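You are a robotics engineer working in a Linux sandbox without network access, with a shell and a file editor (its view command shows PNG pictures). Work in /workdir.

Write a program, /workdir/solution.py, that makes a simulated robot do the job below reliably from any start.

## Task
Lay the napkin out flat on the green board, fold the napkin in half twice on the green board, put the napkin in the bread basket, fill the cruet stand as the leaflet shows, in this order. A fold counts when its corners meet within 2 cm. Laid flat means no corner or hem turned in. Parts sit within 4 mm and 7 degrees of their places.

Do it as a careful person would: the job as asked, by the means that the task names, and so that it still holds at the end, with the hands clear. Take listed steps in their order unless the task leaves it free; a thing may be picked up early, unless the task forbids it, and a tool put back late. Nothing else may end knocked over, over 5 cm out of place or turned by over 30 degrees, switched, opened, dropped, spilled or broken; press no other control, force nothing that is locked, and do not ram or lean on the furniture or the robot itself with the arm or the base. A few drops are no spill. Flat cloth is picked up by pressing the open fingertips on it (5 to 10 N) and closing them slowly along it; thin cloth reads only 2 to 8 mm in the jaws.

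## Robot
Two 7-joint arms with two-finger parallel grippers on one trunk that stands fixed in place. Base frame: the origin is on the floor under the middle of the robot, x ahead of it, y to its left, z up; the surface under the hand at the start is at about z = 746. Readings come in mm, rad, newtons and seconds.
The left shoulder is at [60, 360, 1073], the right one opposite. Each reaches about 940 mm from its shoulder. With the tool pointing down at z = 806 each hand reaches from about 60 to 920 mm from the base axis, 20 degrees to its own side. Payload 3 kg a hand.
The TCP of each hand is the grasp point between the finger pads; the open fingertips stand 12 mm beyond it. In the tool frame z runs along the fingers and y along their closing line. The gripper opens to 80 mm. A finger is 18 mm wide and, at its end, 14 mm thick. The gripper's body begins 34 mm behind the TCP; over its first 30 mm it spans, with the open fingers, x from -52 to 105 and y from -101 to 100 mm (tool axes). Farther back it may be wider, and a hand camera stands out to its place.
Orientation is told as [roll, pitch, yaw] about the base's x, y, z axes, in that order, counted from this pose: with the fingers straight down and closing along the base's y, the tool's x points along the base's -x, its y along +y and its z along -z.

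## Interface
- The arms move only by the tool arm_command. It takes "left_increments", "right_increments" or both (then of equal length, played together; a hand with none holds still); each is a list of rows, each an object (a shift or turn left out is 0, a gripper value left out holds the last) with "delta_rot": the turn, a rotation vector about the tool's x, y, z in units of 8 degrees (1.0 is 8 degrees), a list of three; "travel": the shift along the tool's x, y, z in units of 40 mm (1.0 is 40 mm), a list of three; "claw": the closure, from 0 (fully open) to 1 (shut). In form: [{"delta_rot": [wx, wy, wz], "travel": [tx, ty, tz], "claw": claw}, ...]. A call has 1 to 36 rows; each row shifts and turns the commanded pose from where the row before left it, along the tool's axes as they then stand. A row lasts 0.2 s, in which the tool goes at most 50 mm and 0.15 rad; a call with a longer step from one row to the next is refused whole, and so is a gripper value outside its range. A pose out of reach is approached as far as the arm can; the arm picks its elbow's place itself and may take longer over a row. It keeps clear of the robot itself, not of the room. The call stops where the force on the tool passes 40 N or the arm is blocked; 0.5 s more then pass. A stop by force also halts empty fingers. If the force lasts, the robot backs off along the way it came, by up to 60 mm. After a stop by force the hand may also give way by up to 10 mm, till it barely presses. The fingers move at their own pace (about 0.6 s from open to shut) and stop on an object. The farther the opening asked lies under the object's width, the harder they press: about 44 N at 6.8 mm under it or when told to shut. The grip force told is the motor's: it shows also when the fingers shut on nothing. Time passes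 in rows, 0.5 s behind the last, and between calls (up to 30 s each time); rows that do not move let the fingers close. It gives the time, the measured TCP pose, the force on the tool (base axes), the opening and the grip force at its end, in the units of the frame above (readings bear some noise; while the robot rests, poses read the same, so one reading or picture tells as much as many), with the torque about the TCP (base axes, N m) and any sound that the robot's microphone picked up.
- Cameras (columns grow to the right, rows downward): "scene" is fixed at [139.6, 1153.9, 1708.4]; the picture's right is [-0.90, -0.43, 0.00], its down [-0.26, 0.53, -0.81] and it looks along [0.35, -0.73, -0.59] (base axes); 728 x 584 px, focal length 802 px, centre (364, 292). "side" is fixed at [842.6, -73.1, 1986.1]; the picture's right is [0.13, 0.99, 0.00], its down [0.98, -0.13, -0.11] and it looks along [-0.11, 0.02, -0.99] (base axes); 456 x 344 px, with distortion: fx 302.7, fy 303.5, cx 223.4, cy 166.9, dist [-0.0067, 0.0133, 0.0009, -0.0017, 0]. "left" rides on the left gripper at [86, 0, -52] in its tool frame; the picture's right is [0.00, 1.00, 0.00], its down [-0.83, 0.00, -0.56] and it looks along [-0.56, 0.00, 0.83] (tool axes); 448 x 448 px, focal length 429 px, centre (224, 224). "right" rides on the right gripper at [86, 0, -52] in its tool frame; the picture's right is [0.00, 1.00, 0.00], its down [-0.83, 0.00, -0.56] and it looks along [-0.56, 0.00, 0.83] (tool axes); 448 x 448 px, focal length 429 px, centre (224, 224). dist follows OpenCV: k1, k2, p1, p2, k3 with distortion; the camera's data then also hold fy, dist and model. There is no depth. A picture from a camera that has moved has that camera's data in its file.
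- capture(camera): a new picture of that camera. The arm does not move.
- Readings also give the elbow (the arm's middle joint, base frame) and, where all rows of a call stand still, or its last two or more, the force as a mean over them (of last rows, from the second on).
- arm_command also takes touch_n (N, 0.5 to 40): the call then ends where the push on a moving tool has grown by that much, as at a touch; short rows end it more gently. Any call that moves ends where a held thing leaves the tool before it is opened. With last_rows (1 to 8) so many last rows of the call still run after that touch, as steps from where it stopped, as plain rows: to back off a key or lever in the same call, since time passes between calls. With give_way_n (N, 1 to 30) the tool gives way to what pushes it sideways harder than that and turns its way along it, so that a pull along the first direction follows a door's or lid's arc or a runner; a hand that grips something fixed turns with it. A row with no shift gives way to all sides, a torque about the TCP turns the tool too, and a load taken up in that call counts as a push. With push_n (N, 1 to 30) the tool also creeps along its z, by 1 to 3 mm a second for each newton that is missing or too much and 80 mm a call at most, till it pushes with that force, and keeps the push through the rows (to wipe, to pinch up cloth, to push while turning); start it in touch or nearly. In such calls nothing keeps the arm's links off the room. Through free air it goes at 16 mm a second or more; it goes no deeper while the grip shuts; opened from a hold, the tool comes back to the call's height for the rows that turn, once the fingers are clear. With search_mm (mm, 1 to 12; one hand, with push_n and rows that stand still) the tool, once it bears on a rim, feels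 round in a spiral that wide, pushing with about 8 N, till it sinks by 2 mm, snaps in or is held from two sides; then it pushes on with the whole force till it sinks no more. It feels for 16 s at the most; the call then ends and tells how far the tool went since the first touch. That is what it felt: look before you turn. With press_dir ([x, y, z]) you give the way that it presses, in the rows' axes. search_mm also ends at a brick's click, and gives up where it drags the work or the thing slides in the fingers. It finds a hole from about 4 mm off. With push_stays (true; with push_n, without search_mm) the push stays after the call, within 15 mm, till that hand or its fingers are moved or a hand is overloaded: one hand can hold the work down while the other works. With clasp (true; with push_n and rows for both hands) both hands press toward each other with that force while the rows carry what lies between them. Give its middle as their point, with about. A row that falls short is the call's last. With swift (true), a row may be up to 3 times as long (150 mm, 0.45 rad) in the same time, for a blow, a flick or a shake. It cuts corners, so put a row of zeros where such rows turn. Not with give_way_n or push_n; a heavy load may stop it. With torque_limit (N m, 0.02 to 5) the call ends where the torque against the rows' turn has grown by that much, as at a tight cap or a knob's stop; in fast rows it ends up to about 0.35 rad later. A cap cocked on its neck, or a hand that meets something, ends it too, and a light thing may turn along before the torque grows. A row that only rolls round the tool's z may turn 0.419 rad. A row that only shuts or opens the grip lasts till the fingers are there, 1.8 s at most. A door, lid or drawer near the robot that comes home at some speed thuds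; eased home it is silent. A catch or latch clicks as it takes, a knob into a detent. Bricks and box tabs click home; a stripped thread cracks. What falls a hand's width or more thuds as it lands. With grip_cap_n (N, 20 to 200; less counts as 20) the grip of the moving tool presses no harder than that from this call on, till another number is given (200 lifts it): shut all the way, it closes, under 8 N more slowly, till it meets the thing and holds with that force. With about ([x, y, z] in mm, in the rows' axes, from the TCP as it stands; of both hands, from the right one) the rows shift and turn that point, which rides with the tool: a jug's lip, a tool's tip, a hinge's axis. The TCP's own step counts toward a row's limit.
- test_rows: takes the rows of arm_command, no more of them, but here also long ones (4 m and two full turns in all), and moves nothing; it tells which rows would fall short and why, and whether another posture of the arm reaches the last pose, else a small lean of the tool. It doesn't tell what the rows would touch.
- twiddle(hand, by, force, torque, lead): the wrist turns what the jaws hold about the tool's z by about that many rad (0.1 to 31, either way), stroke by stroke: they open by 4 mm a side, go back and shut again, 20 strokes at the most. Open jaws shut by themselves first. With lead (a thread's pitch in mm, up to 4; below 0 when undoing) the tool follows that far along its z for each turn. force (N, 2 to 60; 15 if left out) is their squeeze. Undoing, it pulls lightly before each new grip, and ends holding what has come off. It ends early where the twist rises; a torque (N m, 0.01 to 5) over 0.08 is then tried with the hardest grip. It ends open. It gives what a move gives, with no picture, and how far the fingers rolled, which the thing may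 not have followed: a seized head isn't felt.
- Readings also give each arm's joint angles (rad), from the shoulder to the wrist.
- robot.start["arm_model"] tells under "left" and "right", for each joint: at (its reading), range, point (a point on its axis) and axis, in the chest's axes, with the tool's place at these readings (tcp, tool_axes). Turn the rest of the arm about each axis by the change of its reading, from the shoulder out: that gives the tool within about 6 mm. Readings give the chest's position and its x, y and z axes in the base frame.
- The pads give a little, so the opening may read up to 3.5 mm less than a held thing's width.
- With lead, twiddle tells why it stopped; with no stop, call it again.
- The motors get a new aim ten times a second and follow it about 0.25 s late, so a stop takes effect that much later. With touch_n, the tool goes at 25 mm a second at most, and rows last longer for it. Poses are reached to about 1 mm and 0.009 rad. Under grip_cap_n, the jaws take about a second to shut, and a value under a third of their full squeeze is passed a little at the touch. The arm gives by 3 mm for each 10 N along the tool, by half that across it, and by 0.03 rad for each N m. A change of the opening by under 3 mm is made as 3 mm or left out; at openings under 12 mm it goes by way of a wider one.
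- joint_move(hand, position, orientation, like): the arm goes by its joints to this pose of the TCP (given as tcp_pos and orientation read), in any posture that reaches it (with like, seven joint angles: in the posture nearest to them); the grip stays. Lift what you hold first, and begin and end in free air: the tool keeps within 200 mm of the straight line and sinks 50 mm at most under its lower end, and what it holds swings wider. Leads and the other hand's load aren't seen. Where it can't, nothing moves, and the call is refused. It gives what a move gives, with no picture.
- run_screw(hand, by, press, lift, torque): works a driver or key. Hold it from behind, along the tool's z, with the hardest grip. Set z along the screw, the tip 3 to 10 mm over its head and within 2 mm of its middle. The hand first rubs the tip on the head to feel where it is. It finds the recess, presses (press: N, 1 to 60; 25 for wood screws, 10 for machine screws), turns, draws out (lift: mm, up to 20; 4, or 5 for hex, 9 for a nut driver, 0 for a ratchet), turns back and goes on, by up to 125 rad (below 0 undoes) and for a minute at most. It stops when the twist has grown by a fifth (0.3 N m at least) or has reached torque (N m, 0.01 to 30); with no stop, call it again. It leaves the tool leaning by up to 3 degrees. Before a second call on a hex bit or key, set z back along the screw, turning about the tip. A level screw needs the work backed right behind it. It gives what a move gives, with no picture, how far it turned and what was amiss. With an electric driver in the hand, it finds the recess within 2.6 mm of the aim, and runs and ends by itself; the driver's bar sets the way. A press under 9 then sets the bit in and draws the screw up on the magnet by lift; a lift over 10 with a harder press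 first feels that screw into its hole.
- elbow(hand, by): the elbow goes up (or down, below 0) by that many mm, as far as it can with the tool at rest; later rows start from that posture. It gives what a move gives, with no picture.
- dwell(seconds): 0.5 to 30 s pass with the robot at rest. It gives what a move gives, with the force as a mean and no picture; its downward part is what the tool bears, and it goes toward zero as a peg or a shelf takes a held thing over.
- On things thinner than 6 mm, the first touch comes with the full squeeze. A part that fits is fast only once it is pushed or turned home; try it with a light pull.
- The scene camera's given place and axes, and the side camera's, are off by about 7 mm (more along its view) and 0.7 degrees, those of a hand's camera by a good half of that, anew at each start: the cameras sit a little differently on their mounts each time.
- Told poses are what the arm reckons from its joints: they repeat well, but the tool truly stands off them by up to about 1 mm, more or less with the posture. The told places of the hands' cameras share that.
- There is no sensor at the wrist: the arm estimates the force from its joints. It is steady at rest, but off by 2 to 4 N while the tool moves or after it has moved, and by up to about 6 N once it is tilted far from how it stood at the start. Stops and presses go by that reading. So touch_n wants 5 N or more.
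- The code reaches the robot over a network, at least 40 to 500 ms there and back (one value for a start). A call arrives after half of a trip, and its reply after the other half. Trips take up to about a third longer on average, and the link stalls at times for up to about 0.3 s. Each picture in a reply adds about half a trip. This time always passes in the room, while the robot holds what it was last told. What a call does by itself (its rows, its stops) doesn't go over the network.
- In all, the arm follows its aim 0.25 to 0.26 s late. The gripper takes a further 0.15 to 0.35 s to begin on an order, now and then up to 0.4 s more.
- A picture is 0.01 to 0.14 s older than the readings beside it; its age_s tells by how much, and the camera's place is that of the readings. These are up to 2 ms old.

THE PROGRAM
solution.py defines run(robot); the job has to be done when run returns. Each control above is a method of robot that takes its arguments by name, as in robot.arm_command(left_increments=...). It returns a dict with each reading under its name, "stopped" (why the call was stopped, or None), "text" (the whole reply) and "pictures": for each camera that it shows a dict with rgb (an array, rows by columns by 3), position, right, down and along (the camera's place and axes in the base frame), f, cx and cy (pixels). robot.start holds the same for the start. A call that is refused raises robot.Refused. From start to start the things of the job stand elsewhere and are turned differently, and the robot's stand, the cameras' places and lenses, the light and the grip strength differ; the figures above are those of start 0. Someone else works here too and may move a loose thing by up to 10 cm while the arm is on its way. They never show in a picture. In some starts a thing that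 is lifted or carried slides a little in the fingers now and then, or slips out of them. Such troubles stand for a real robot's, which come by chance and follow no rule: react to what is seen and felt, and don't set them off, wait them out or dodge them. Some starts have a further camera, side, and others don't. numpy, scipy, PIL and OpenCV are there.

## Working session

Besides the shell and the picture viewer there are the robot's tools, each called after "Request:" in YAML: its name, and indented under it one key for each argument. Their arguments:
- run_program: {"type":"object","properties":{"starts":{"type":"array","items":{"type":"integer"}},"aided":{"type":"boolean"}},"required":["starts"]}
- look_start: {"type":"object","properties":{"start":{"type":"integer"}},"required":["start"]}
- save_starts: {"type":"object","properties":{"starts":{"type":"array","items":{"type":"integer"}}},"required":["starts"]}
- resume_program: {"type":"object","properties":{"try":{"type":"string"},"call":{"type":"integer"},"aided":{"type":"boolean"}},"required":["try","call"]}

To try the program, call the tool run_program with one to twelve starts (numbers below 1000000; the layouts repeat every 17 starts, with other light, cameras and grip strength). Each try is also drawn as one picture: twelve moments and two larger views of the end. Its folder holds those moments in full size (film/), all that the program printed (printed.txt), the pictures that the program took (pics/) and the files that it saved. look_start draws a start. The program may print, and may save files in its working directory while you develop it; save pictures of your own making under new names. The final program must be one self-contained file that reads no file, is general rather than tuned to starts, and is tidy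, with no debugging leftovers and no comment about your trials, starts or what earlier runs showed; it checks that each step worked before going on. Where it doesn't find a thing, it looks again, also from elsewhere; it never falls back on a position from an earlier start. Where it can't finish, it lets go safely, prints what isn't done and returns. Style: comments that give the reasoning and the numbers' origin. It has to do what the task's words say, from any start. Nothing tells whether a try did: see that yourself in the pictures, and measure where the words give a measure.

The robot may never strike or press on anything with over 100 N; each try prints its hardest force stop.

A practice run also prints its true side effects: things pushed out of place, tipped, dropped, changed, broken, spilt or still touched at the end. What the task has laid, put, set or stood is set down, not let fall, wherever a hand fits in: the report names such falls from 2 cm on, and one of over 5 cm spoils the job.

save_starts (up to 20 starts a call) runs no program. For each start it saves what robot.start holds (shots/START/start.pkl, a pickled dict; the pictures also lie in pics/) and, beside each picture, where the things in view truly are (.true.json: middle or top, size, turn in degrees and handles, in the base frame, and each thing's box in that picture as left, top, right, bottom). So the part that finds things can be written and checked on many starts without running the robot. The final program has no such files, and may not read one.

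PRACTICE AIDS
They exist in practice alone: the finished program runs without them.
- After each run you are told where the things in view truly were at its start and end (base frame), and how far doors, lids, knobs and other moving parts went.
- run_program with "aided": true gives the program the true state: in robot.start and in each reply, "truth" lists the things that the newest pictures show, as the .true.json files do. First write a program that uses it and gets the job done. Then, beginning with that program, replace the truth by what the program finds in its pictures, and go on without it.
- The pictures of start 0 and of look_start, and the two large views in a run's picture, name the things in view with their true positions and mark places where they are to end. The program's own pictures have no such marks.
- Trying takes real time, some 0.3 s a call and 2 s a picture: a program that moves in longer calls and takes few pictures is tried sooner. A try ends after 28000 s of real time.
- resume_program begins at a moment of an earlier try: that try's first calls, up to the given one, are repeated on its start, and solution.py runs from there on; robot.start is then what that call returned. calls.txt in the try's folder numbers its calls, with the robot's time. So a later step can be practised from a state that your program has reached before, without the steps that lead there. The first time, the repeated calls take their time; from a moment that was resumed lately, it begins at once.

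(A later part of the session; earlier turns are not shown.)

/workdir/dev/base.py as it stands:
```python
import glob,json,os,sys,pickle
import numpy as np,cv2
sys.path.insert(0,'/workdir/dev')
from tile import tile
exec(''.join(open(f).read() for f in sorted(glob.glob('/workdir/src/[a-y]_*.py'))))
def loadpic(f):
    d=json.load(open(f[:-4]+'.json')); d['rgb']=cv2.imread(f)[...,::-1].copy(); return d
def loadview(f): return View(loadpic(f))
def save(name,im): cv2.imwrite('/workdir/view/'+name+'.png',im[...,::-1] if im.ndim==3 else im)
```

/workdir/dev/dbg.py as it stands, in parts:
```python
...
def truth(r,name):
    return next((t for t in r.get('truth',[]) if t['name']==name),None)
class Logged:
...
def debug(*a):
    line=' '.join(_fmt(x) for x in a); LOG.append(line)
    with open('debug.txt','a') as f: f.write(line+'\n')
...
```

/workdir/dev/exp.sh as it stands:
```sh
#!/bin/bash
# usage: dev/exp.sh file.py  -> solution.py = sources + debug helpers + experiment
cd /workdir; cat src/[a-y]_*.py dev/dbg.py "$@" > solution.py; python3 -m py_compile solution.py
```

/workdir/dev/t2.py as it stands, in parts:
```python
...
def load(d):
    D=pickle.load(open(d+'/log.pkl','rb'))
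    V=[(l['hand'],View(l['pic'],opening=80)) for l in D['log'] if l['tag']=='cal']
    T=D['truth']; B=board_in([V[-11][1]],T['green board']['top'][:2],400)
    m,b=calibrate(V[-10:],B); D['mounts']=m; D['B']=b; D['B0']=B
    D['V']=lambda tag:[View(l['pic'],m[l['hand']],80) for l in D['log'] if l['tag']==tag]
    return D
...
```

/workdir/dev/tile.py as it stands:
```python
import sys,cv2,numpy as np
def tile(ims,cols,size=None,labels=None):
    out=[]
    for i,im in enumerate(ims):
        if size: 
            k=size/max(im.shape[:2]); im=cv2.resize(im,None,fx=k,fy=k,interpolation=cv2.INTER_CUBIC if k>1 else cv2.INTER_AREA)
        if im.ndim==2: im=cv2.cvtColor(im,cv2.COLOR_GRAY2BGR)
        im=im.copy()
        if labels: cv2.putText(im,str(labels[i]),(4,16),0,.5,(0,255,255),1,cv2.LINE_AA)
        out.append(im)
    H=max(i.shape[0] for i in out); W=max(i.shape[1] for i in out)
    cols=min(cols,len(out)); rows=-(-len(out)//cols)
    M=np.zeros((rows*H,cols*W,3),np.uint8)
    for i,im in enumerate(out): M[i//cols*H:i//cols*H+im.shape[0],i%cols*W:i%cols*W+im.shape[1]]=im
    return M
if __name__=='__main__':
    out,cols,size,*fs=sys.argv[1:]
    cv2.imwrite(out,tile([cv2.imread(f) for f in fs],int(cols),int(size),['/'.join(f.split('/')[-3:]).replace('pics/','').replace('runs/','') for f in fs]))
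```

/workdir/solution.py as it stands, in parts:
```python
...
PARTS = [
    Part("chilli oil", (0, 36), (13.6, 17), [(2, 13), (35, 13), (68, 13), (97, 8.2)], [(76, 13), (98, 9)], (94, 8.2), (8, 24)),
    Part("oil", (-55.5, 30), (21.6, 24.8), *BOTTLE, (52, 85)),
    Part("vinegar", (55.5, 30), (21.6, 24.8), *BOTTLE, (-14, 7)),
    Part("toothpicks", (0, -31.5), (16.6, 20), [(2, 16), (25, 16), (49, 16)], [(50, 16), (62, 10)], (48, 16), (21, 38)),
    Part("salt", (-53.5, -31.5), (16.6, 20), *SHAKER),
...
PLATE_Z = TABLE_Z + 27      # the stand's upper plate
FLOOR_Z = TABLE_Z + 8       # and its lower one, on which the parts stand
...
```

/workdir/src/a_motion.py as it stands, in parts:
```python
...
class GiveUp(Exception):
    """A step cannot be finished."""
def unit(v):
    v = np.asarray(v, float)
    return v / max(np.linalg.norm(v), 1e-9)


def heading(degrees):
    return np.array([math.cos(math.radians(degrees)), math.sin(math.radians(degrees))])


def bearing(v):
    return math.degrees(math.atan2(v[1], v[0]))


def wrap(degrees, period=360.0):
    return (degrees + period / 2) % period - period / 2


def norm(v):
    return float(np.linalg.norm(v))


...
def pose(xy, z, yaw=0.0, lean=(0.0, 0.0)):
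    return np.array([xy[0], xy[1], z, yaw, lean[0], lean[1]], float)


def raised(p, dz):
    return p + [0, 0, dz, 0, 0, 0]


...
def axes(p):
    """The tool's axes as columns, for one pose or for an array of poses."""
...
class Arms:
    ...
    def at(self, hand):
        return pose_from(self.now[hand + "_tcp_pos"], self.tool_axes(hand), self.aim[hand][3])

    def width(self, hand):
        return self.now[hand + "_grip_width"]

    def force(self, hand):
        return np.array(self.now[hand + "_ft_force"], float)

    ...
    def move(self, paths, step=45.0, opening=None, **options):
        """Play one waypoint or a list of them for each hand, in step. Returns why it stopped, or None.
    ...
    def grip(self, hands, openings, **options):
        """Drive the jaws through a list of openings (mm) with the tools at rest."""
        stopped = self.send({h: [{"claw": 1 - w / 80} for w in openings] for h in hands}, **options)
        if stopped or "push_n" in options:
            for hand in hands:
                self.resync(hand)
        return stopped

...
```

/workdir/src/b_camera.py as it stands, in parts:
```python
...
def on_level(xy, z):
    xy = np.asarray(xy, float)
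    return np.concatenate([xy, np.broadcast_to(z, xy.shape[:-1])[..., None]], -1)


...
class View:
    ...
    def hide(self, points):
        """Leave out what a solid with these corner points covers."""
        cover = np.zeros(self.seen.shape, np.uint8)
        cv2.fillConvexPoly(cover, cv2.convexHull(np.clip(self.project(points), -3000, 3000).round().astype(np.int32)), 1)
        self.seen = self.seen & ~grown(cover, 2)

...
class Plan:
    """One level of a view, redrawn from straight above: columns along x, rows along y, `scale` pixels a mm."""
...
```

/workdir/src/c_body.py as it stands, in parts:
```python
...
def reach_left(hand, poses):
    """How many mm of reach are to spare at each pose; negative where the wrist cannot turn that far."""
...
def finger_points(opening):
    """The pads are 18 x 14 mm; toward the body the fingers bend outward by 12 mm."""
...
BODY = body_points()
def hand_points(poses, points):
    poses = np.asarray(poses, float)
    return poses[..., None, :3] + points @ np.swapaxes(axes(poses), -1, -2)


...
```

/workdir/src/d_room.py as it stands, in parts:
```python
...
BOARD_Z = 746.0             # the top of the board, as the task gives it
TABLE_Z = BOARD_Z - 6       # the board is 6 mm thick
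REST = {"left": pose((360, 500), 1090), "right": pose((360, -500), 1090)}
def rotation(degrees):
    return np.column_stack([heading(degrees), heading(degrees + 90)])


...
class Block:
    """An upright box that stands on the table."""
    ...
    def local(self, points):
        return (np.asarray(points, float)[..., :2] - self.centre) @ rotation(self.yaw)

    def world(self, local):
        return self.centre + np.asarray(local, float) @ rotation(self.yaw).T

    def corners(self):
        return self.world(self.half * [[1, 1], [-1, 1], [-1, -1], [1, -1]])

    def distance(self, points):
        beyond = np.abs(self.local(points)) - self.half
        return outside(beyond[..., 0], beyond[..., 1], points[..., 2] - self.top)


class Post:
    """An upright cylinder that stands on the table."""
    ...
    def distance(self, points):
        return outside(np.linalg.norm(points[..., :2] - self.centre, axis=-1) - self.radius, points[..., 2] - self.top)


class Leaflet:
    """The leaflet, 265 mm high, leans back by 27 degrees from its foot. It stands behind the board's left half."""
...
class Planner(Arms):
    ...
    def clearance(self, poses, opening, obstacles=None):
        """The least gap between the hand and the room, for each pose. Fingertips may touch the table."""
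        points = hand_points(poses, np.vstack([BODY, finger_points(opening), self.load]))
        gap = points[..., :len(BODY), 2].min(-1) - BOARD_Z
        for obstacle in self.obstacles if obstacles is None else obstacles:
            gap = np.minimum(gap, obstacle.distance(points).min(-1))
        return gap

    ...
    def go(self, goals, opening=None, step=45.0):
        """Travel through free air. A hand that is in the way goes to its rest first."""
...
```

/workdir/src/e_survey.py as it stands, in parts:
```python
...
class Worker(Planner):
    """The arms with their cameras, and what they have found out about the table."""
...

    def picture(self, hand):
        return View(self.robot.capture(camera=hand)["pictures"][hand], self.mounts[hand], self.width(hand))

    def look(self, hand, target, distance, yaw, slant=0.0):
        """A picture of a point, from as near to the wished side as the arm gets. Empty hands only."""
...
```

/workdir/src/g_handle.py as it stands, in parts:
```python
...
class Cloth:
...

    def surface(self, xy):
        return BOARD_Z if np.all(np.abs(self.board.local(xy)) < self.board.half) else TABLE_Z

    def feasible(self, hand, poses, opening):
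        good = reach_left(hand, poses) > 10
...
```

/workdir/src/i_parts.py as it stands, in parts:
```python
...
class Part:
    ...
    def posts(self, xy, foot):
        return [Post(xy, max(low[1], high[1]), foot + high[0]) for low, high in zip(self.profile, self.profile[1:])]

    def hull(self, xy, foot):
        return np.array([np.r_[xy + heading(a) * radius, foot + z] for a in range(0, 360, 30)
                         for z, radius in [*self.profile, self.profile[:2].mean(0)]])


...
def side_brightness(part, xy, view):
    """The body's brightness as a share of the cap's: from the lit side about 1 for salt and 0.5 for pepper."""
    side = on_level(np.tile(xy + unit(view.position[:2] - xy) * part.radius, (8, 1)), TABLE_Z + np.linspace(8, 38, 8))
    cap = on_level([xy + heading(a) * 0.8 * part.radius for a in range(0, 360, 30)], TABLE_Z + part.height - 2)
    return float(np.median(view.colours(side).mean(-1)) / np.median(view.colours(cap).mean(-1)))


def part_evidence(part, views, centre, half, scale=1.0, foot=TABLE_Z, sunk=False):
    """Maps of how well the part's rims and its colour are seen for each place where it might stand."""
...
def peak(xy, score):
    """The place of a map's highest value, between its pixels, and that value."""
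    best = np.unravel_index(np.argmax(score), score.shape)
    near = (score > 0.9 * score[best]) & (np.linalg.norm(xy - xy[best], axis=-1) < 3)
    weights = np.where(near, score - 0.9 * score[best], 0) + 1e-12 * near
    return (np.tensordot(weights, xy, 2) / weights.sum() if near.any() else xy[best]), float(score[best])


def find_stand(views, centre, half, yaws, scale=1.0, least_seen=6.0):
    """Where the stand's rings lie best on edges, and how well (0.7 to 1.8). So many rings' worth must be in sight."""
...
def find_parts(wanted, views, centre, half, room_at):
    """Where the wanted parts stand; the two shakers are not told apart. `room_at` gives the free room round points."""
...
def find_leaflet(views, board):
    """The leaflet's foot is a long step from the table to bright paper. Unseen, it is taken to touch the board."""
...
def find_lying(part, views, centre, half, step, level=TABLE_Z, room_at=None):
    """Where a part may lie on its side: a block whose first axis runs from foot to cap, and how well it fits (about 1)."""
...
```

```bash
cd /workdir && python3 - <<'E'
p='src/e_survey.py'; s=open(p).read()
s=s.replace('''    def picture(self, hand):''','''    def surface(self, xy):
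        return BOARD_Z if np.all(np.abs(self.board.local(xy)) < self.board.half) else TABLE_Z

    def picture(self, hand):''')
open(p,'w').write(s)
E
cat > src/j_cruet.py <<'E'


# ----------------------------------------------------------------------------- filling the cruet stand

HOVER_Z = TABLE_Z + 180     # open fingertips clear the bottles' spouts by over 20 mm
JAW_ROOM = 9.0              # on each side of a part, coming down; half of it going up from the stand
# A hole leaves under 1 mm of play and the aim is good to 1.5 mm or so: places to try, nearest first.
HOLE_SEARCH = [np.zeros(2)] + [heading(a) * r for r, n in ((1.7, 60), (3.3, 30)) for a in range(0, 360, n)]


def best_grip(planner, poses, opening, obstacles):
    """Of some poses for the left hand, the cost and the one with most room that can also go straight up."""
    spare = np.minimum(reach_left("left", poses), reach_left("left", raised(poses, 60)))
    poses, spare = poses[spare > 8], spare[spare > 8]
    if len(poses):
        near = [o for o in obstacles if o.distance(poses[0, :3]) < 330]
        gap = np.min([planner.clearance(raised(poses, dz), opening, near) for dz in (0, 14, 32)], 0)
        cost = 160 / np.maximum(gap, 0.1) + 300 / spare + np.linalg.norm(poses[:, 4:], axis=1) / 4 + np.abs(poses[:, 3] + 45) / 60
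        if gap[np.argmin(cost)] > 2.5:
            return cost.min(), poses[np.argmin(cost)]
    return math.inf, None


def round_about(xy, z, lean):
    """The poses at a point that lean only about the closing line, so that the pads stay upright."""
    return np.array([pose(xy, z, yaw, heading(yaw) * lean) for yaw in range(-200, 130, 6)])


class Cruets:
    """Fills the stand with the left hand, bottles first, as the leaflet's steps go."""

    def __init__(self, worker):
        self.worker = worker
        self.stand = self.leaflet = None
        self.standing = {}      # the places of the parts that stand on the table
        self.lying = {}         # the blocks of those that have fallen over
        self.seated = []

    def solids(self, without=None):
        upright = [(part, xy, self.worker.surface(xy)) for part, xy in self.standing.items() if part is not without]
        upright += [(part, self.stand.world(part.hole), FLOOR_Z) for part in self.seated]
        handle = Post(self.stand.world((0, 4)), 7, TABLE_Z + 114)
        return ([self.stand, handle, self.leaflet] + [post for part, *place in upright for post in part.posts(*place)] +
                [block for part, block in self.lying.items() if part is not without])

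    def above_all(self):
        """The empty hand travels higher than any part, since parts may have been moved."""
        worker, board = self.worker, self.worker.board
        worker.obstacles = [Block(board.centre, board.yaw, (600, 900), TABLE_Z + 150), self.leaflet or Leaflet(board)]

    def room_at(self, points):
        """How far points are from where no loose part can be: the stand, the leaflet, before the table."""
        before = self.worker.board.local(points)[..., 0] + self.worker.board.half[0] + 45
        return np.min([self.stand.distance(points), self.leaflet.distance(points) + 10, before], 0)

    def survey(self):
        """Find stand, leaflet and parts from above; look from more places while something is missing."""
        worker, board = self.worker, self.worker.board
        self.above_all()
        wanted = [part for part in PARTS if part not in self.seated]
        centre, views, known = board.world((0, 310)), [], self.standing
        for places in ([(-90, 290, -175, 0), (130, 300, -175, 0), (130, 490, -175, 0), (-90, 490, -175, 0)],
                       [(-120, 90, -175, 0), (90, 70, -175, 0), (40, 200, -60, 20), (60, 560, -110, 15), (0, 400, 0, 25)]):
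            for *local, yaw, slant in places:
                with contextlib.suppress(GiveUp):
                    views.append(worker.look("left", on_level(board.world(local), TABLE_Z), 480, yaw, slant))
            self.leaflet, score = find_leaflet(views, board), 0
            if self.seated:
                _, score = find_stand([self.stand_view(copy.copy(v)) for v in views], self.stand.centre, 95, [self.stand.yaw], 1, 1.5)
            if score < 0.7:
                self.stand, score = find_stand(views, centre, 440, range(0, 360, 3))
            self.lying = {part: block for part in wanted if (block := self.search_lying(part, views, centre, 1))}
            self.standing = find_parts([part for part in wanted if part not in self.lying], views, centre, 400,
                                       lambda p: np.min([self.room_at(p)] + [b.distance(p) for b in self.lying.values()], 0))
            debug("survey", score, self.stand.centre, self.stand.yaw, {p.name[:4]: s for p, s in self.standing.items()},
                  {p.name[:4]: (s.centre, s.yaw) for p, s in self.lying.items()})
            if score > 0.7 and len(self.standing) + len(self.lying) == len(wanted):
                break
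        if score < 0.55:
            raise GiveUp("the cruet stand is not to be seen")
        shakers = [self.standing.pop(part) for part in (SALT, PEPPER) if part in self.standing]
        for xy in shakers:
            self.standing.setdefault(self.which_shaker(xy, known), xy)
        for part in set(wanted) - set(self.standing) - set(self.lying):
            if block := self.search_lying(part, views, centre, 4):
                self.lying[part] = block

    def search_lying(self, part, views, centre, tries):
        """Go over the likeliest places where the part may lie on its side, and make sure from close above."""
        empty = []
        for _ in range(tries):
            guess, score = find_lying(part, views, centre, 460, 3,
                                      room_at=lambda p: np.min([self.room_at(p)] + [e.distance(p) for e in empty], 0))
            if score < 0.2:
                break
            with contextlib.suppress(GiveUp):
                view = self.worker.look("left", on_level(guess.centre, TABLE_Z + 20), 320, -170)
                block, score = find_lying(part, [view], guess.centre, 100, 1, self.worker.surface(guess.centre))
                debug("lying?", part.name, score)
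                if score > 0.65:
                    return block
            empty.append(Post(guess.centre, 30, TABLE_Z + 100))
        return None

    def which_shaker(self, xy, known):
        """In its own shadow salt looks nearly as dark as pepper, so a shaker is seen from two sides."""
        for part in (SALT, PEPPER):
            if part in known and norm(known[part] - xy) < 10:
                return part
        light = max(side_brightness(SALT, xy, self.worker.look("left", on_level(xy, TABLE_Z + 30), 330, yaw, 25)) for yaw in (-70, 10))
        debug("shaker", light)
        return SALT if light > 0.75 else PEPPER

    def stand_view(self, view):
        """The view without what the seated parts, the stand's handle and a held part cover."""
        for part in self.seated:
            view.hide(part.hull(self.stand.world(part.hole), FLOOR_Z))
        view.hide([np.r_[self.stand.world((0, 4)) + heading(a) * radius, z] for a in range(0, 360, 45)
                   for z, radius in ((PLATE_Z, 3), (TABLE_Z + 113, 7))])
        if len(self.worker.load):
            view.hide(hand_points(self.worker.at("left"), self.worker.load))
        return view

    def stands_in_hole(self, part):
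        """Seen aslant, a cap lies well beside its ring in the picture, so an empty hole is not taken for it."""
        self.above_all()
        hole = self.stand.world(part.hole)
        for yaw in (self.worker.aim["left"][3], -120, 0):
            view = self.worker.look("left", on_level(hole, FLOOR_Z + part.height), 260, yaw, 24)
            xy, edges, _, _ = part_evidence(part, [view], hole, 30, 2, FLOOR_Z, sunk=True)
            spot, score = peak(xy, edges * (np.linalg.norm(xy - hole, axis=-1) < 5))
            debug("  in", part.name, score, spot - hole)
            if score > 0.42:
                return True
        return False

    def plan(self, part):
        """The poses that take the part and that seat it: the same lean for both keeps it upright."""
        solids, xy, (height, radius) = self.solids(part), self.standing[part], part.grip
        options = [(best_grip(self.worker, round_about(xy, self.worker.surface(xy) + height, lean), 2 * (radius + JAW_ROOM), solids),
                    best_grip(self.worker, round_about(self.stand.world(part.hole), FLOOR_Z + height, lean), 2 * radius + JAW_ROOM, solids))
                   for lean in range(-48, 49, 6)]
        (_, take), (_, seat) = min(options, key=lambda pair: pair[0][0] + pair[1][0])
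        if take is None or seat is None:
            raise GiveUp(f"the hand has no room round the {part.name}")
        return take, seat

    def close_on(self, p, radius, fast_to):
        """Come down from the hover with open jaws, feeling for the last stretch, and grip."""
        worker, opening = self.worker, 2 * (radius + JAW_ROOM)
        stopped = (worker.move({"left": [raised(p, HOVER_Z - p[2]), raised(p, fast_to)]}, 20, opening) or
                   worker.move({"left": p}, 4, touch_n=12))
        if not stopped:
            worker.grip(["left"], np.r_[np.linspace(opening, 2 * radius, 4), 0, 0], grip_cap_n=200)
        debug("grip", stopped, worker.width("left"), worker.at("left") - p)
        return not stopped and self.holds(radius)

    def holds(self, radius):
        return -6 < self.worker.width("left") - 2 * radius < 3

    def take(self, part, p):
        """Look once more from just above, then grip the part. False if it is no longer there."""
        worker = self.worker
        self.above_all()
        if worker.go({"left": raised(p, HOVER_Z - p[2])}, 2 * (part.grip[1] + JAW_ROOM)):
            return False
        xy, edges, colour, _ = part_evidence(part, [worker.picture("left")], p[:2], 30, 2, p[2] - part.grip[0])
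        spot, score = peak(xy, edges * (colour > 0.2))
        debug("hover", part.name, score, spot - p[:2])
        if score < 0.42 or norm(spot - p[:2]) > 10:
            return False
        p[:2] = spot
        return self.close_on(p, part.grip[1], part.height - part.grip[0] + 16)

    def carry(self, goal, radius, rise):
        """Lift what is held and bring it to a pose; False if it is lost on the way."""
        worker = self.worker
        stopped = worker.move({"left": raised(worker.aim["left"], rise)}, 15)
        stopped = stopped or not self.holds(radius) or worker.go({"left": goal}, step=30)
        debug("carry", stopped, worker.width("left"), worker.at("left"))
        return not stopped and self.holds(radius)

    def lower(self, p, start):
        """Down until the held part touches; slowly, since a stop comes 0.25 s late. Returns the height left."""
        worker = self.worker
        over = np.r_[p[:2], worker.aim["left"][2], p[3:]]
        if not worker.move({"left": [over, raised(p, start)]}, 15):
            worker.move({"left": raised(p, -8)}, 2, touch_n=6)
        return worker.at("left")[2] - p[2]

    def seat(self, part, p):
        """Carry the held part over its hole and let it down. False if it was lost or did not go in."""
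        worker = self.worker
        # From 125 mm up the camera sees the hole beyond the part's foot.
        if not self.carry(raised(p, 125), part.grip[1], 45):
            return False
        stand, score = find_stand([self.stand_view(worker.picture("left"))], self.stand.centre, 100, [self.stand.yaw], 2, 1.5)
        debug("stand", score, stand.centre - self.stand.centre)
        if score < 0.5 or norm(stand.centre - self.stand.centre) > 6:
            return False
        start = 42
        for offset in HOLE_SEARCH:
            p[:2] = stand.world(part.hole) + offset
            # The upper plate is 19 mm over the floor. A foot that rubs in the hole goes on if the hand yields.
            first = self.lower(p, start)
            if first > 3:
                worker.grip(["left"], [0] * 10, push_n=8, give_way_n=2, press_dir=(-axes(p)[2]).tolist())
            height = worker.at("left")[2] - p[2]
            debug("down", first, worker.at("left") - p, worker.force("left"))
            if height < 10 or not self.holds(part.grip[1]):
                return self.holds(part.grip[1])
            start = height + 7
            worker.move({"left": raised(worker.aim["left"], start + p[2] - worker.aim["left"][2])}, 10)
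        return False

    def let_go(self, radius):
        worker = self.worker
        worker.grip(["left"], [2 * radius + JAW_ROOM] * 4)
        worker.load = np.zeros((0, 3))
        worker.move({"left": raised(worker.aim["left"], max(HOVER_Z - worker.aim["left"][2], 0))}, 20)

    def move_in(self, part):
        """One try with a standing part. If it does not go in, it is set down again where it stood."""
        worker, radius = self.worker, part.grip[1]
        take, seat = self.plan(part)
        done = False
        if self.take(part, take):
            worker.obstacles = self.solids(part)
            worker.load = (part.hull(take[:2], take[2] - part.grip[0]) - take[:3]) @ axes(take)
            done = self.seat(part, seat)
            if not done and self.holds(radius) and self.carry(raised(take, 50), radius, 30):
                self.lower(take, 25)
        self.let_go(radius)
        return done

    def stand_up(self, part):
        """Set a fallen part on its foot on the free board; if the hand has no room for that, first lay it there.

        Held by the cap with the tool leaning 52 degrees toward the cap's end, a quarter turn stands it up."""
        worker, block, solids = self.worker, self.lying[part], self.solids(part)
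        places = [worker.board.world((u, v)) for u in (-60, 40, -140) for v in (40, -60, 110)]
        xy = max(places, key=lambda place: min(min(o.distance(on_level(place, BOARD_Z + 10)) for o in solids), 130))
        z, (height, radius) = max(block.top - part.radius, block.top - 2 * part.radius + 16.5), part.grip
        yaws = wrap(block.yaw) + np.array([-360, 0])
        poses = np.array([pose(block.world((height - 4 - part.height / 2, 0)), z, yaw, heading(yaw) * -52) for yaw in yaws])
        _, take = best_grip(worker, poses, 2 * (radius + JAW_ROOM), solids)
        _, put = best_grip(worker, round_about(xy, BOARD_Z + height - 4, 38), 2 * radius + JAW_ROOM, solids)
        upright = take is not None and put is not None
        if not upright:
            radius, middle = part.radius, block.world((-0.12 * part.height, 0))
            poses = np.array([pose(middle, z, yaw, heading(yaw) * lean) for yaw in np.r_[yaws, yaws + 180] for lean in range(-30, 31, 10)])
            _, take = best_grip(worker, poses, 2 * (radius + JAW_ROOM), solids)
            if take is None:
                raise GiveUp(f"the hand has no room round the fallen {part.name}")
            turn = wrap(-100 - block.yaw - (take[3] + 45) * -1) - (take[3] + 45)
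            put = pose(xy, z + BOARD_Z - worker.surface(middle), take[3] + turn, rotation(turn) @ take[4:])
        debug("stand up", part.name, upright, take, put)
        self.above_all()
        if not worker.go({"left": raised(take, HOVER_Z - take[2])}, 2 * (radius + JAW_ROOM)) and self.close_on(take, radius, 45):
            worker.obstacles = solids
            worker.load = (on_level(np.vstack([block.corners(), block.centre]), block.top - 2 * part.radius) - take[:3]) @ axes(take)
            if self.carry(raised(put, 30), radius, 40):
                debug("put", self.lower(put, 18))
                if upright:
                    del self.lying[part]
                    self.standing[part] = xy
        self.let_go(radius)

    def fill(self):
        self.survey()
        for part in PARTS:
            for _ in range(14):
                if part in self.lying:
                    self.stand_up(part)
                if part not in self.lying and (part not in self.standing or self.move_in(part)) and self.stands_in_hole(part):
                    self.standing.pop(part, None)
                    self.seated.append(part)
                    break
                self.survey()
            else:
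                raise GiveUp(f"the {part.name} is not in the cruet stand")
E
sed -i 's/            turn = wrap(-100 - block.yaw - (take\[3\] + 45) \* -1) - (take\[3\] + 45)/            turn = wrap(take[3] - 100 - block.yaw + 45) - 45 - take[3]/' src/j_cruet.py
cat > dev/z5.py <<'E'
def run(robot):
    robot=Logged(robot,0); A=Worker(robot)
    t=truth(robot.capture(camera='scene'),'green board'); A.board=Block(t['top'][:2],0,(205,210),746)
    A.mounts=MOUNTS[tuple(t['top'][:2])]
    C=Cruets(A); C.fill(); debug('t',A.now['time'])
    A.go({'left':REST['left']})
E
python3 - <<'E'
import pickle,numpy as np
M={}
for s in (20,42,47,40):
    D=pickle.load(open(f'/workdir/runs/063_start{s}/log.pkl','rb')); M[tuple(D['truth']['green board']['top'][:2])]={h:m.round(3).tolist() for h,m in D['mounts'].items()}
open('/workdir/dev/z5.py','a').write('MOUNTS={k:{h:np.array(m) for h,m in v.items()} for k,v in %r.items()}\n'%M)
E
dev/exp.sh dev/z5.py; tail -1 runs/063_start47/calls.txt
```

```text
125 278.6 s capture
```

```bash
cd /workdir && python3 - <<'E'
p='src/d_room.py'; s=open(p).read()
s=s.replace("np.vstack([BODY, finger_points(opening), self.load])","np.vstack([BODY, self.load, finger_points(opening)])").replace("points[..., :len(BODY), 2]","points[..., :len(BODY) + len(self.load), 2]")
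open(p,'w').write(s)
p='src/j_cruet.py'; s=open(p).read()
s=s.replace('''                    self.standing[part] = xy
        self.let_go(radius)''','''                    self.standing[part] = xy
            elif self.holds(radius) and self.carry(raised(take, 40), radius, 5):
                self.lower(take, 20)
        self.let_go(radius)''')
open(p,'w').write(s)
E
dev/exp.sh dev/z5.py
```

```text
(no output)
```

Request:
resume_program:
  try: "063_start47"
  call: 125
  aided: true

```text
start 47: the program ran to its end; ended at 1499 s after 480 calls; force stops 0; side effects: none; picture: runs/064_start47/film.png
truly, at the start (base frame, mm): napkin middle [546.0, -238.0, 755.0], its own corners [[583.0, -183.0, 741.0], [628.0, -329.0, 741.0], [531.0, -365.0, 741.0], [430.0, -168.0, 741.0]], 36% lying open; green board top [595.0, 90.0, 746.0], turned 90.0 degrees; bread basket top [823.0, -303.0, 745.0], turned -77.0 degrees; cruet stand middle [701.0, 412.0, 796.0], turned -15.0 degrees; oil cruet middle [441.0, 413.0, 810.0], turned -151.0 degrees; chilli oil bottle middle [775.0, 554.0, 789.0], turned -111.0 degrees; vinegar cruet middle [550.0, 389.0, 810.0], turned -152.0 degrees; salt shaker middle [478.0, 319.0, 773.0], turned 144.0 degrees; toothpick holder middle [390.0, 322.0, 771.0], turned -107.0 degrees; pepper shaker middle [565.0, 469.0, 773.0], turned 9.0 degrees; bread basket middle [823.0, -303.0, 760.0], turned -77.0 degrees; cruet stand leaflet middle [935.0, 445.0, 873.0], turned -90.0 degrees
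truly, at the end (base frame, mm): napkin middle [546.0, -238.0, 755.0], its own corners [[583.0, -183.0, 741.0], [628.0, -329.0, 741.0], [531.0, -365.0, 741.0], [430.0, -168.0, 741.0]], 36% lying open; green board top [595.0, 90.0, 746.0], turned 90.0 degrees; bread basket top [823.0, -303.0, 745.0], turned -77.0 degrees; cruet stand middle [701.0, 412.0, 796.0], turned -15.0 degrees; oil cruet middle [654.0, 456.0, 818.0], turned 36.0 degrees; chilli oil bottle middle [711.0, 447.0, 797.0], turned 132.0 degrees; vinegar cruet middle [762.0, 426.0, 818.0], turned -127.0 degrees; salt shaker middle [640.0, 394.0, 781.0], turned -75.0 degrees; toothpick holder middle [692.0, 382.0, 779.0], turned -142.0 degrees; pepper shaker middle [745.0, 367.0, 781.0], turned 84.0 degrees
```

```bash
cd /workdir; grep -E '^(stand up|put|hover|down|grip [^N]|carry [^N]|t |shaker)' runs/064_start47/debug.txt | cut -c1-130; grep -c survey runs/064_start47/debug.txt
```

```text
stand up chilli oil bottle False [561 186 762 8.0 0.00 0.00] [535 30 762 -100 0.00 0.00]
put -0.80
stand up chilli oil bottle True [524 -23.4 762 -100 9.0 51] [635 30 836 -44 27.3 -26.4]
put 1.40
hover chilli oil bottle 0.94 [3.0 -1.11]
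down 0.20 [0.62 -0.45 0.20 -0.56 0.08 -0.14] [1.20 0.40 -1.00]
stand up oil cruet False [425 419 761 -48 0.00 -0.00] [635 30 767 -100 0.00 0.00]
stand up oil cruet False [458 368 761 -38 -7.9 6.2] [635 30 767 -100 1.74 9.8]
put 0.10
stand up oil cruet True [625 -27.3 767 -100 9.0 51] [635 30 859 -44 27.3 -26.4]
put -0.40
hover oil cruet 0.86 [2.74 -2.61]
down 0.40 [0.53 -0.34 0.40 -0.11 0.01 -0.31] [1.00 0.80 0.10]
stand up vinegar cruet False [544 396 761 -52 18.5 -23.6] [635 30 767 -100 -5.2 -29.5]
put 0.10
stand up vinegar cruet False [634 29.6 767 -98 -0.00 -0.00] [635 30 767 -100 0.00 0.00]
put 0.20
stand up vinegar cruet False [634 29.6 767 -98 -0.00 -0.00] [635 30 767 -100 0.00 0.00]
put -0.80
stand up vinegar cruet True [622 -28.1 767 -102 10.8 51] [635 30 859 -44 27.3 -26.4]
put -0.40
hover vinegar cruet 0.99 [1.00 -2.50]
down 0.10 [-0.70 0.78 0.10 -0.18 -0.10 0.05] [-0.30 0.30 0.60]
stand up toothpick holder False [399 330 756 -78 0.00 -0.00] [635 30 762 -100 0.00 0.00]
put 0.10
stand up toothpick holder True [627 11.2 762 -100 9.0 51] [635 30 789 -44 27.3 -26.4]
put -0.20
hover toothpick holder 0.83 [0.00 -1.18]
down 15.6 [-0.63 0.32 0.10 -0.08 1.59 0.45] [1.20 1.10 8.0]
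stand up salt shaker True [706 165 762 -86 -3.6 52] [635 30 803 -44 27.3 -26.4]
put 1.30
hover salt shaker 0.83 [1.00 -0.68]
down 1.10 [0.46 0.02 1.10 0.09 -0.09 -0.06] [-1.40 -1.00 -0.70]
stand up pepper shaker True [493 162 762 -80 -9.0 51] [535 130 803 -44 27.3 -26.4]
put 0.10
hover pepper shaker 0.69 [2.00 -1.36]
down -0.20 [1.01 -0.28 -0.20 -0.17 0.11 0.08] [0.40 -0.40 -0.70]
t 1494
15
```

```bash
cd /workdir && for r in 0{15,16,17,18,19,20,21,22}_start0; do echo $r $(ls runs/$r/pics/*right.png | tail -1) $(grep NAP runs/$r/printed.txt | tail -1); done; head -3 runs/056_start0/printed.txt; ls runs/056_start0/pics/*.png | head -5
```

```text
015_start0 runs/015_start0/pics/173_right.png t=232 NAP [[778, 151, 747], [447, 107, 747], [486, -222, 741], [798, -162, 767]] 0.98 767.0
016_start0 runs/016_start0/pics/175_right.png t=240 NAP [[777, 169, 747], [491, 81, 747], [473, -170, 747], [793, -134, 767]] 0.89 777.0
017_start0 runs/017_start0/pics/089_right.png t=110 NAP [[773, 133, 767], [483, 160, 747], [755, 8, 747], [747, 103, 748]] 0.41 796.0
018_start0 runs/018_start0/pics/090_right.png t=117 NAP [[475, 182, 747], [470, -122, 747], [781, -152, 747], [781, 175, 766]] 0.95 766.0
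019_start0 runs/019_start0/pics/125_right.png t=182 NAP [[469, 190, 747], [451, -131, 749], [781, -152, 747], [782, 175, 766]] 0.98 766.0
020_start0 runs/020_start0/pics/136_right.png t=194 NAP [[469, 191, 747], [457, -129, 749], [787, -147, 747], [788, 180, 766]] 0.98 766.0
021_start0 runs/021_start0/pics/147_right.png NAP [[470, 186, 747], [473, -138, 749], [792, -135, 747], [776, 176, 758]] 0.96 758.0
022_start0 runs/022_start0/pics/126_right.png
   NAP start [[469, 190, 747], [451, -131, 749], [782, -152, 747], [791, 183, 755]] 0.98 758.0
slide  [[474.0, 156.0, 760.0, -90.0, 1.0, -0.0], [474.0, -75.0, 759.0, 90.0, -1.0, 0.0]]
   NAP dragged [[386, 201, 733], [387, -120, 732], [715, -125, 747], [710, 210, 755]] 0.99 755.0
runs/056_start0/pics/146_scene.png
runs/056_start0/pics/147_scene.png
runs/056_start0/pics/148_scene.png
runs/056_start0/pics/154_scene.png
runs/056_start0/pics/157_scene.png
```

```bash
cd /workdir/dev && python3 - <<'E'
from base import *
ims=[]
for f in ('020_start0/pics/136_right.png','015_start0/pics/173_right.png'):
    v=loadview('/workdir/runs/'+f); P=Plan(v,(630,15),225,747,1.7); ims.append(P.rgb.clip(0,255).astype(np.uint8))
save('a',tile(ims,2))
E
```

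```text
(no output)
```

View /workdir/view/a.png

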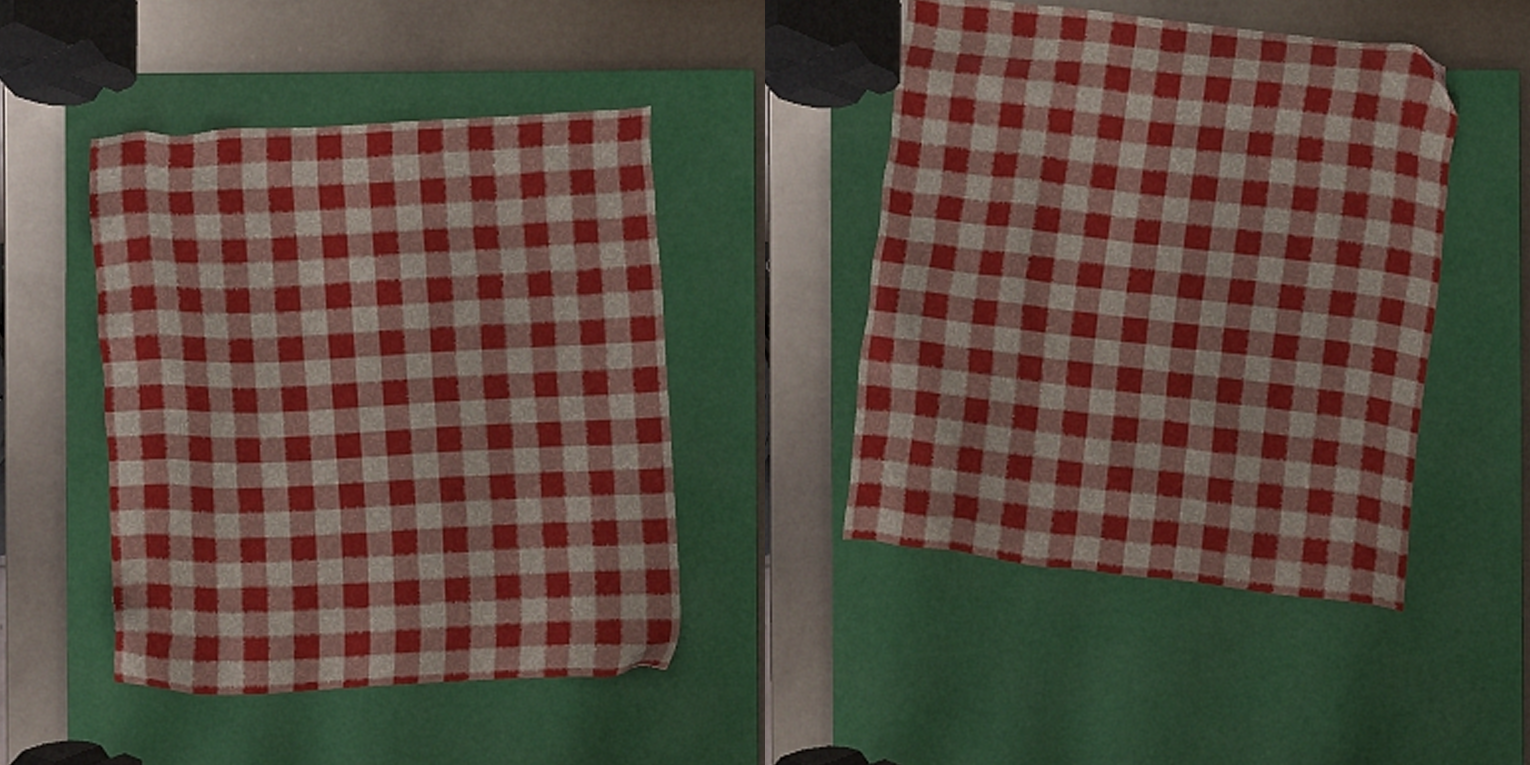

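```bash
cd /workdir/dev && python3 - <<'E'
from base import *
v=loadview('/workdir/runs/020_start0/pics/136_right.png'); P=Plan(v,(630,15),225,747,2)
L=np.log(P.rgb.clip(0,255)+12); a=L[...,0]-2*L[...,1]+L[...,2]
K=np.array([[469,191],[457,-129],[787,-147],[788,180]],float)
# profiles across the napkin
for p,q in (((440,20),(820,10)),((620,-170),(632,215))):
    p,q=np.array(p,float),np.array(q,float); n=heading(bearing(q-p)+90); d=np.arange(0,norm(q-p),.5)
    pr=np.mean([P.at(a,p+unit(q-p)*d[:,None]+n*k) for k in range(-14,15)],0)
    inside=np.nonzero(pr>-.3)[0]; m=np.median(pr[inside]); x=np.nonzero(np.diff(pr>m))[0]/2
    print(inside[0]/2,inside[-1]/2,x.round(1),np.diff(x).mean())
print(np.percentile(a[300:600,300:600],[10,25,40,60,85,95]),np.median(a[30:60,300:600]),np.median(a[-40:,300:600]))
fs=[]
for f in sorted(glob.glob('/workdir/runs/0[0-5]*_start*/pics/*right.json')):
    d=json.load(open(f))
    if 'along' in d and d['along'][2]<-.995 and d['position'][2]>1150 and int(f.split('/')[3][:3])<57: fs.append(f[:-5]+'.png')
print(len(fs)); json.dump(fs,open('over.json','w'))
E
```

```text
0.0 357.0 [ 26.5  31.   46.   60.5  73.5  87.5 101.  115.5 129.5 145.  159.5 175.
 189.5 204.5 219.  234.  248.5 264.  278.5 292.5 307.  322.  337.  352. ] 14.152173913043478
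0.0 363.5 [ 37.   52.   67.   81.5  96.  110.  124.5 140.  154.5 169.  183.5 198.5
 213.  228.  242.5 257.5 272.  287.  301.5 316.5 330.5 344.5 358.  362. ] 14.130434782608695
[6.56127930e-04 8.57577324e-02 1.73622131e-01 2.12893486e-01
 9.02272701e-01 1.00899982e+00] 0.0019302368 -0.62586117
76
```

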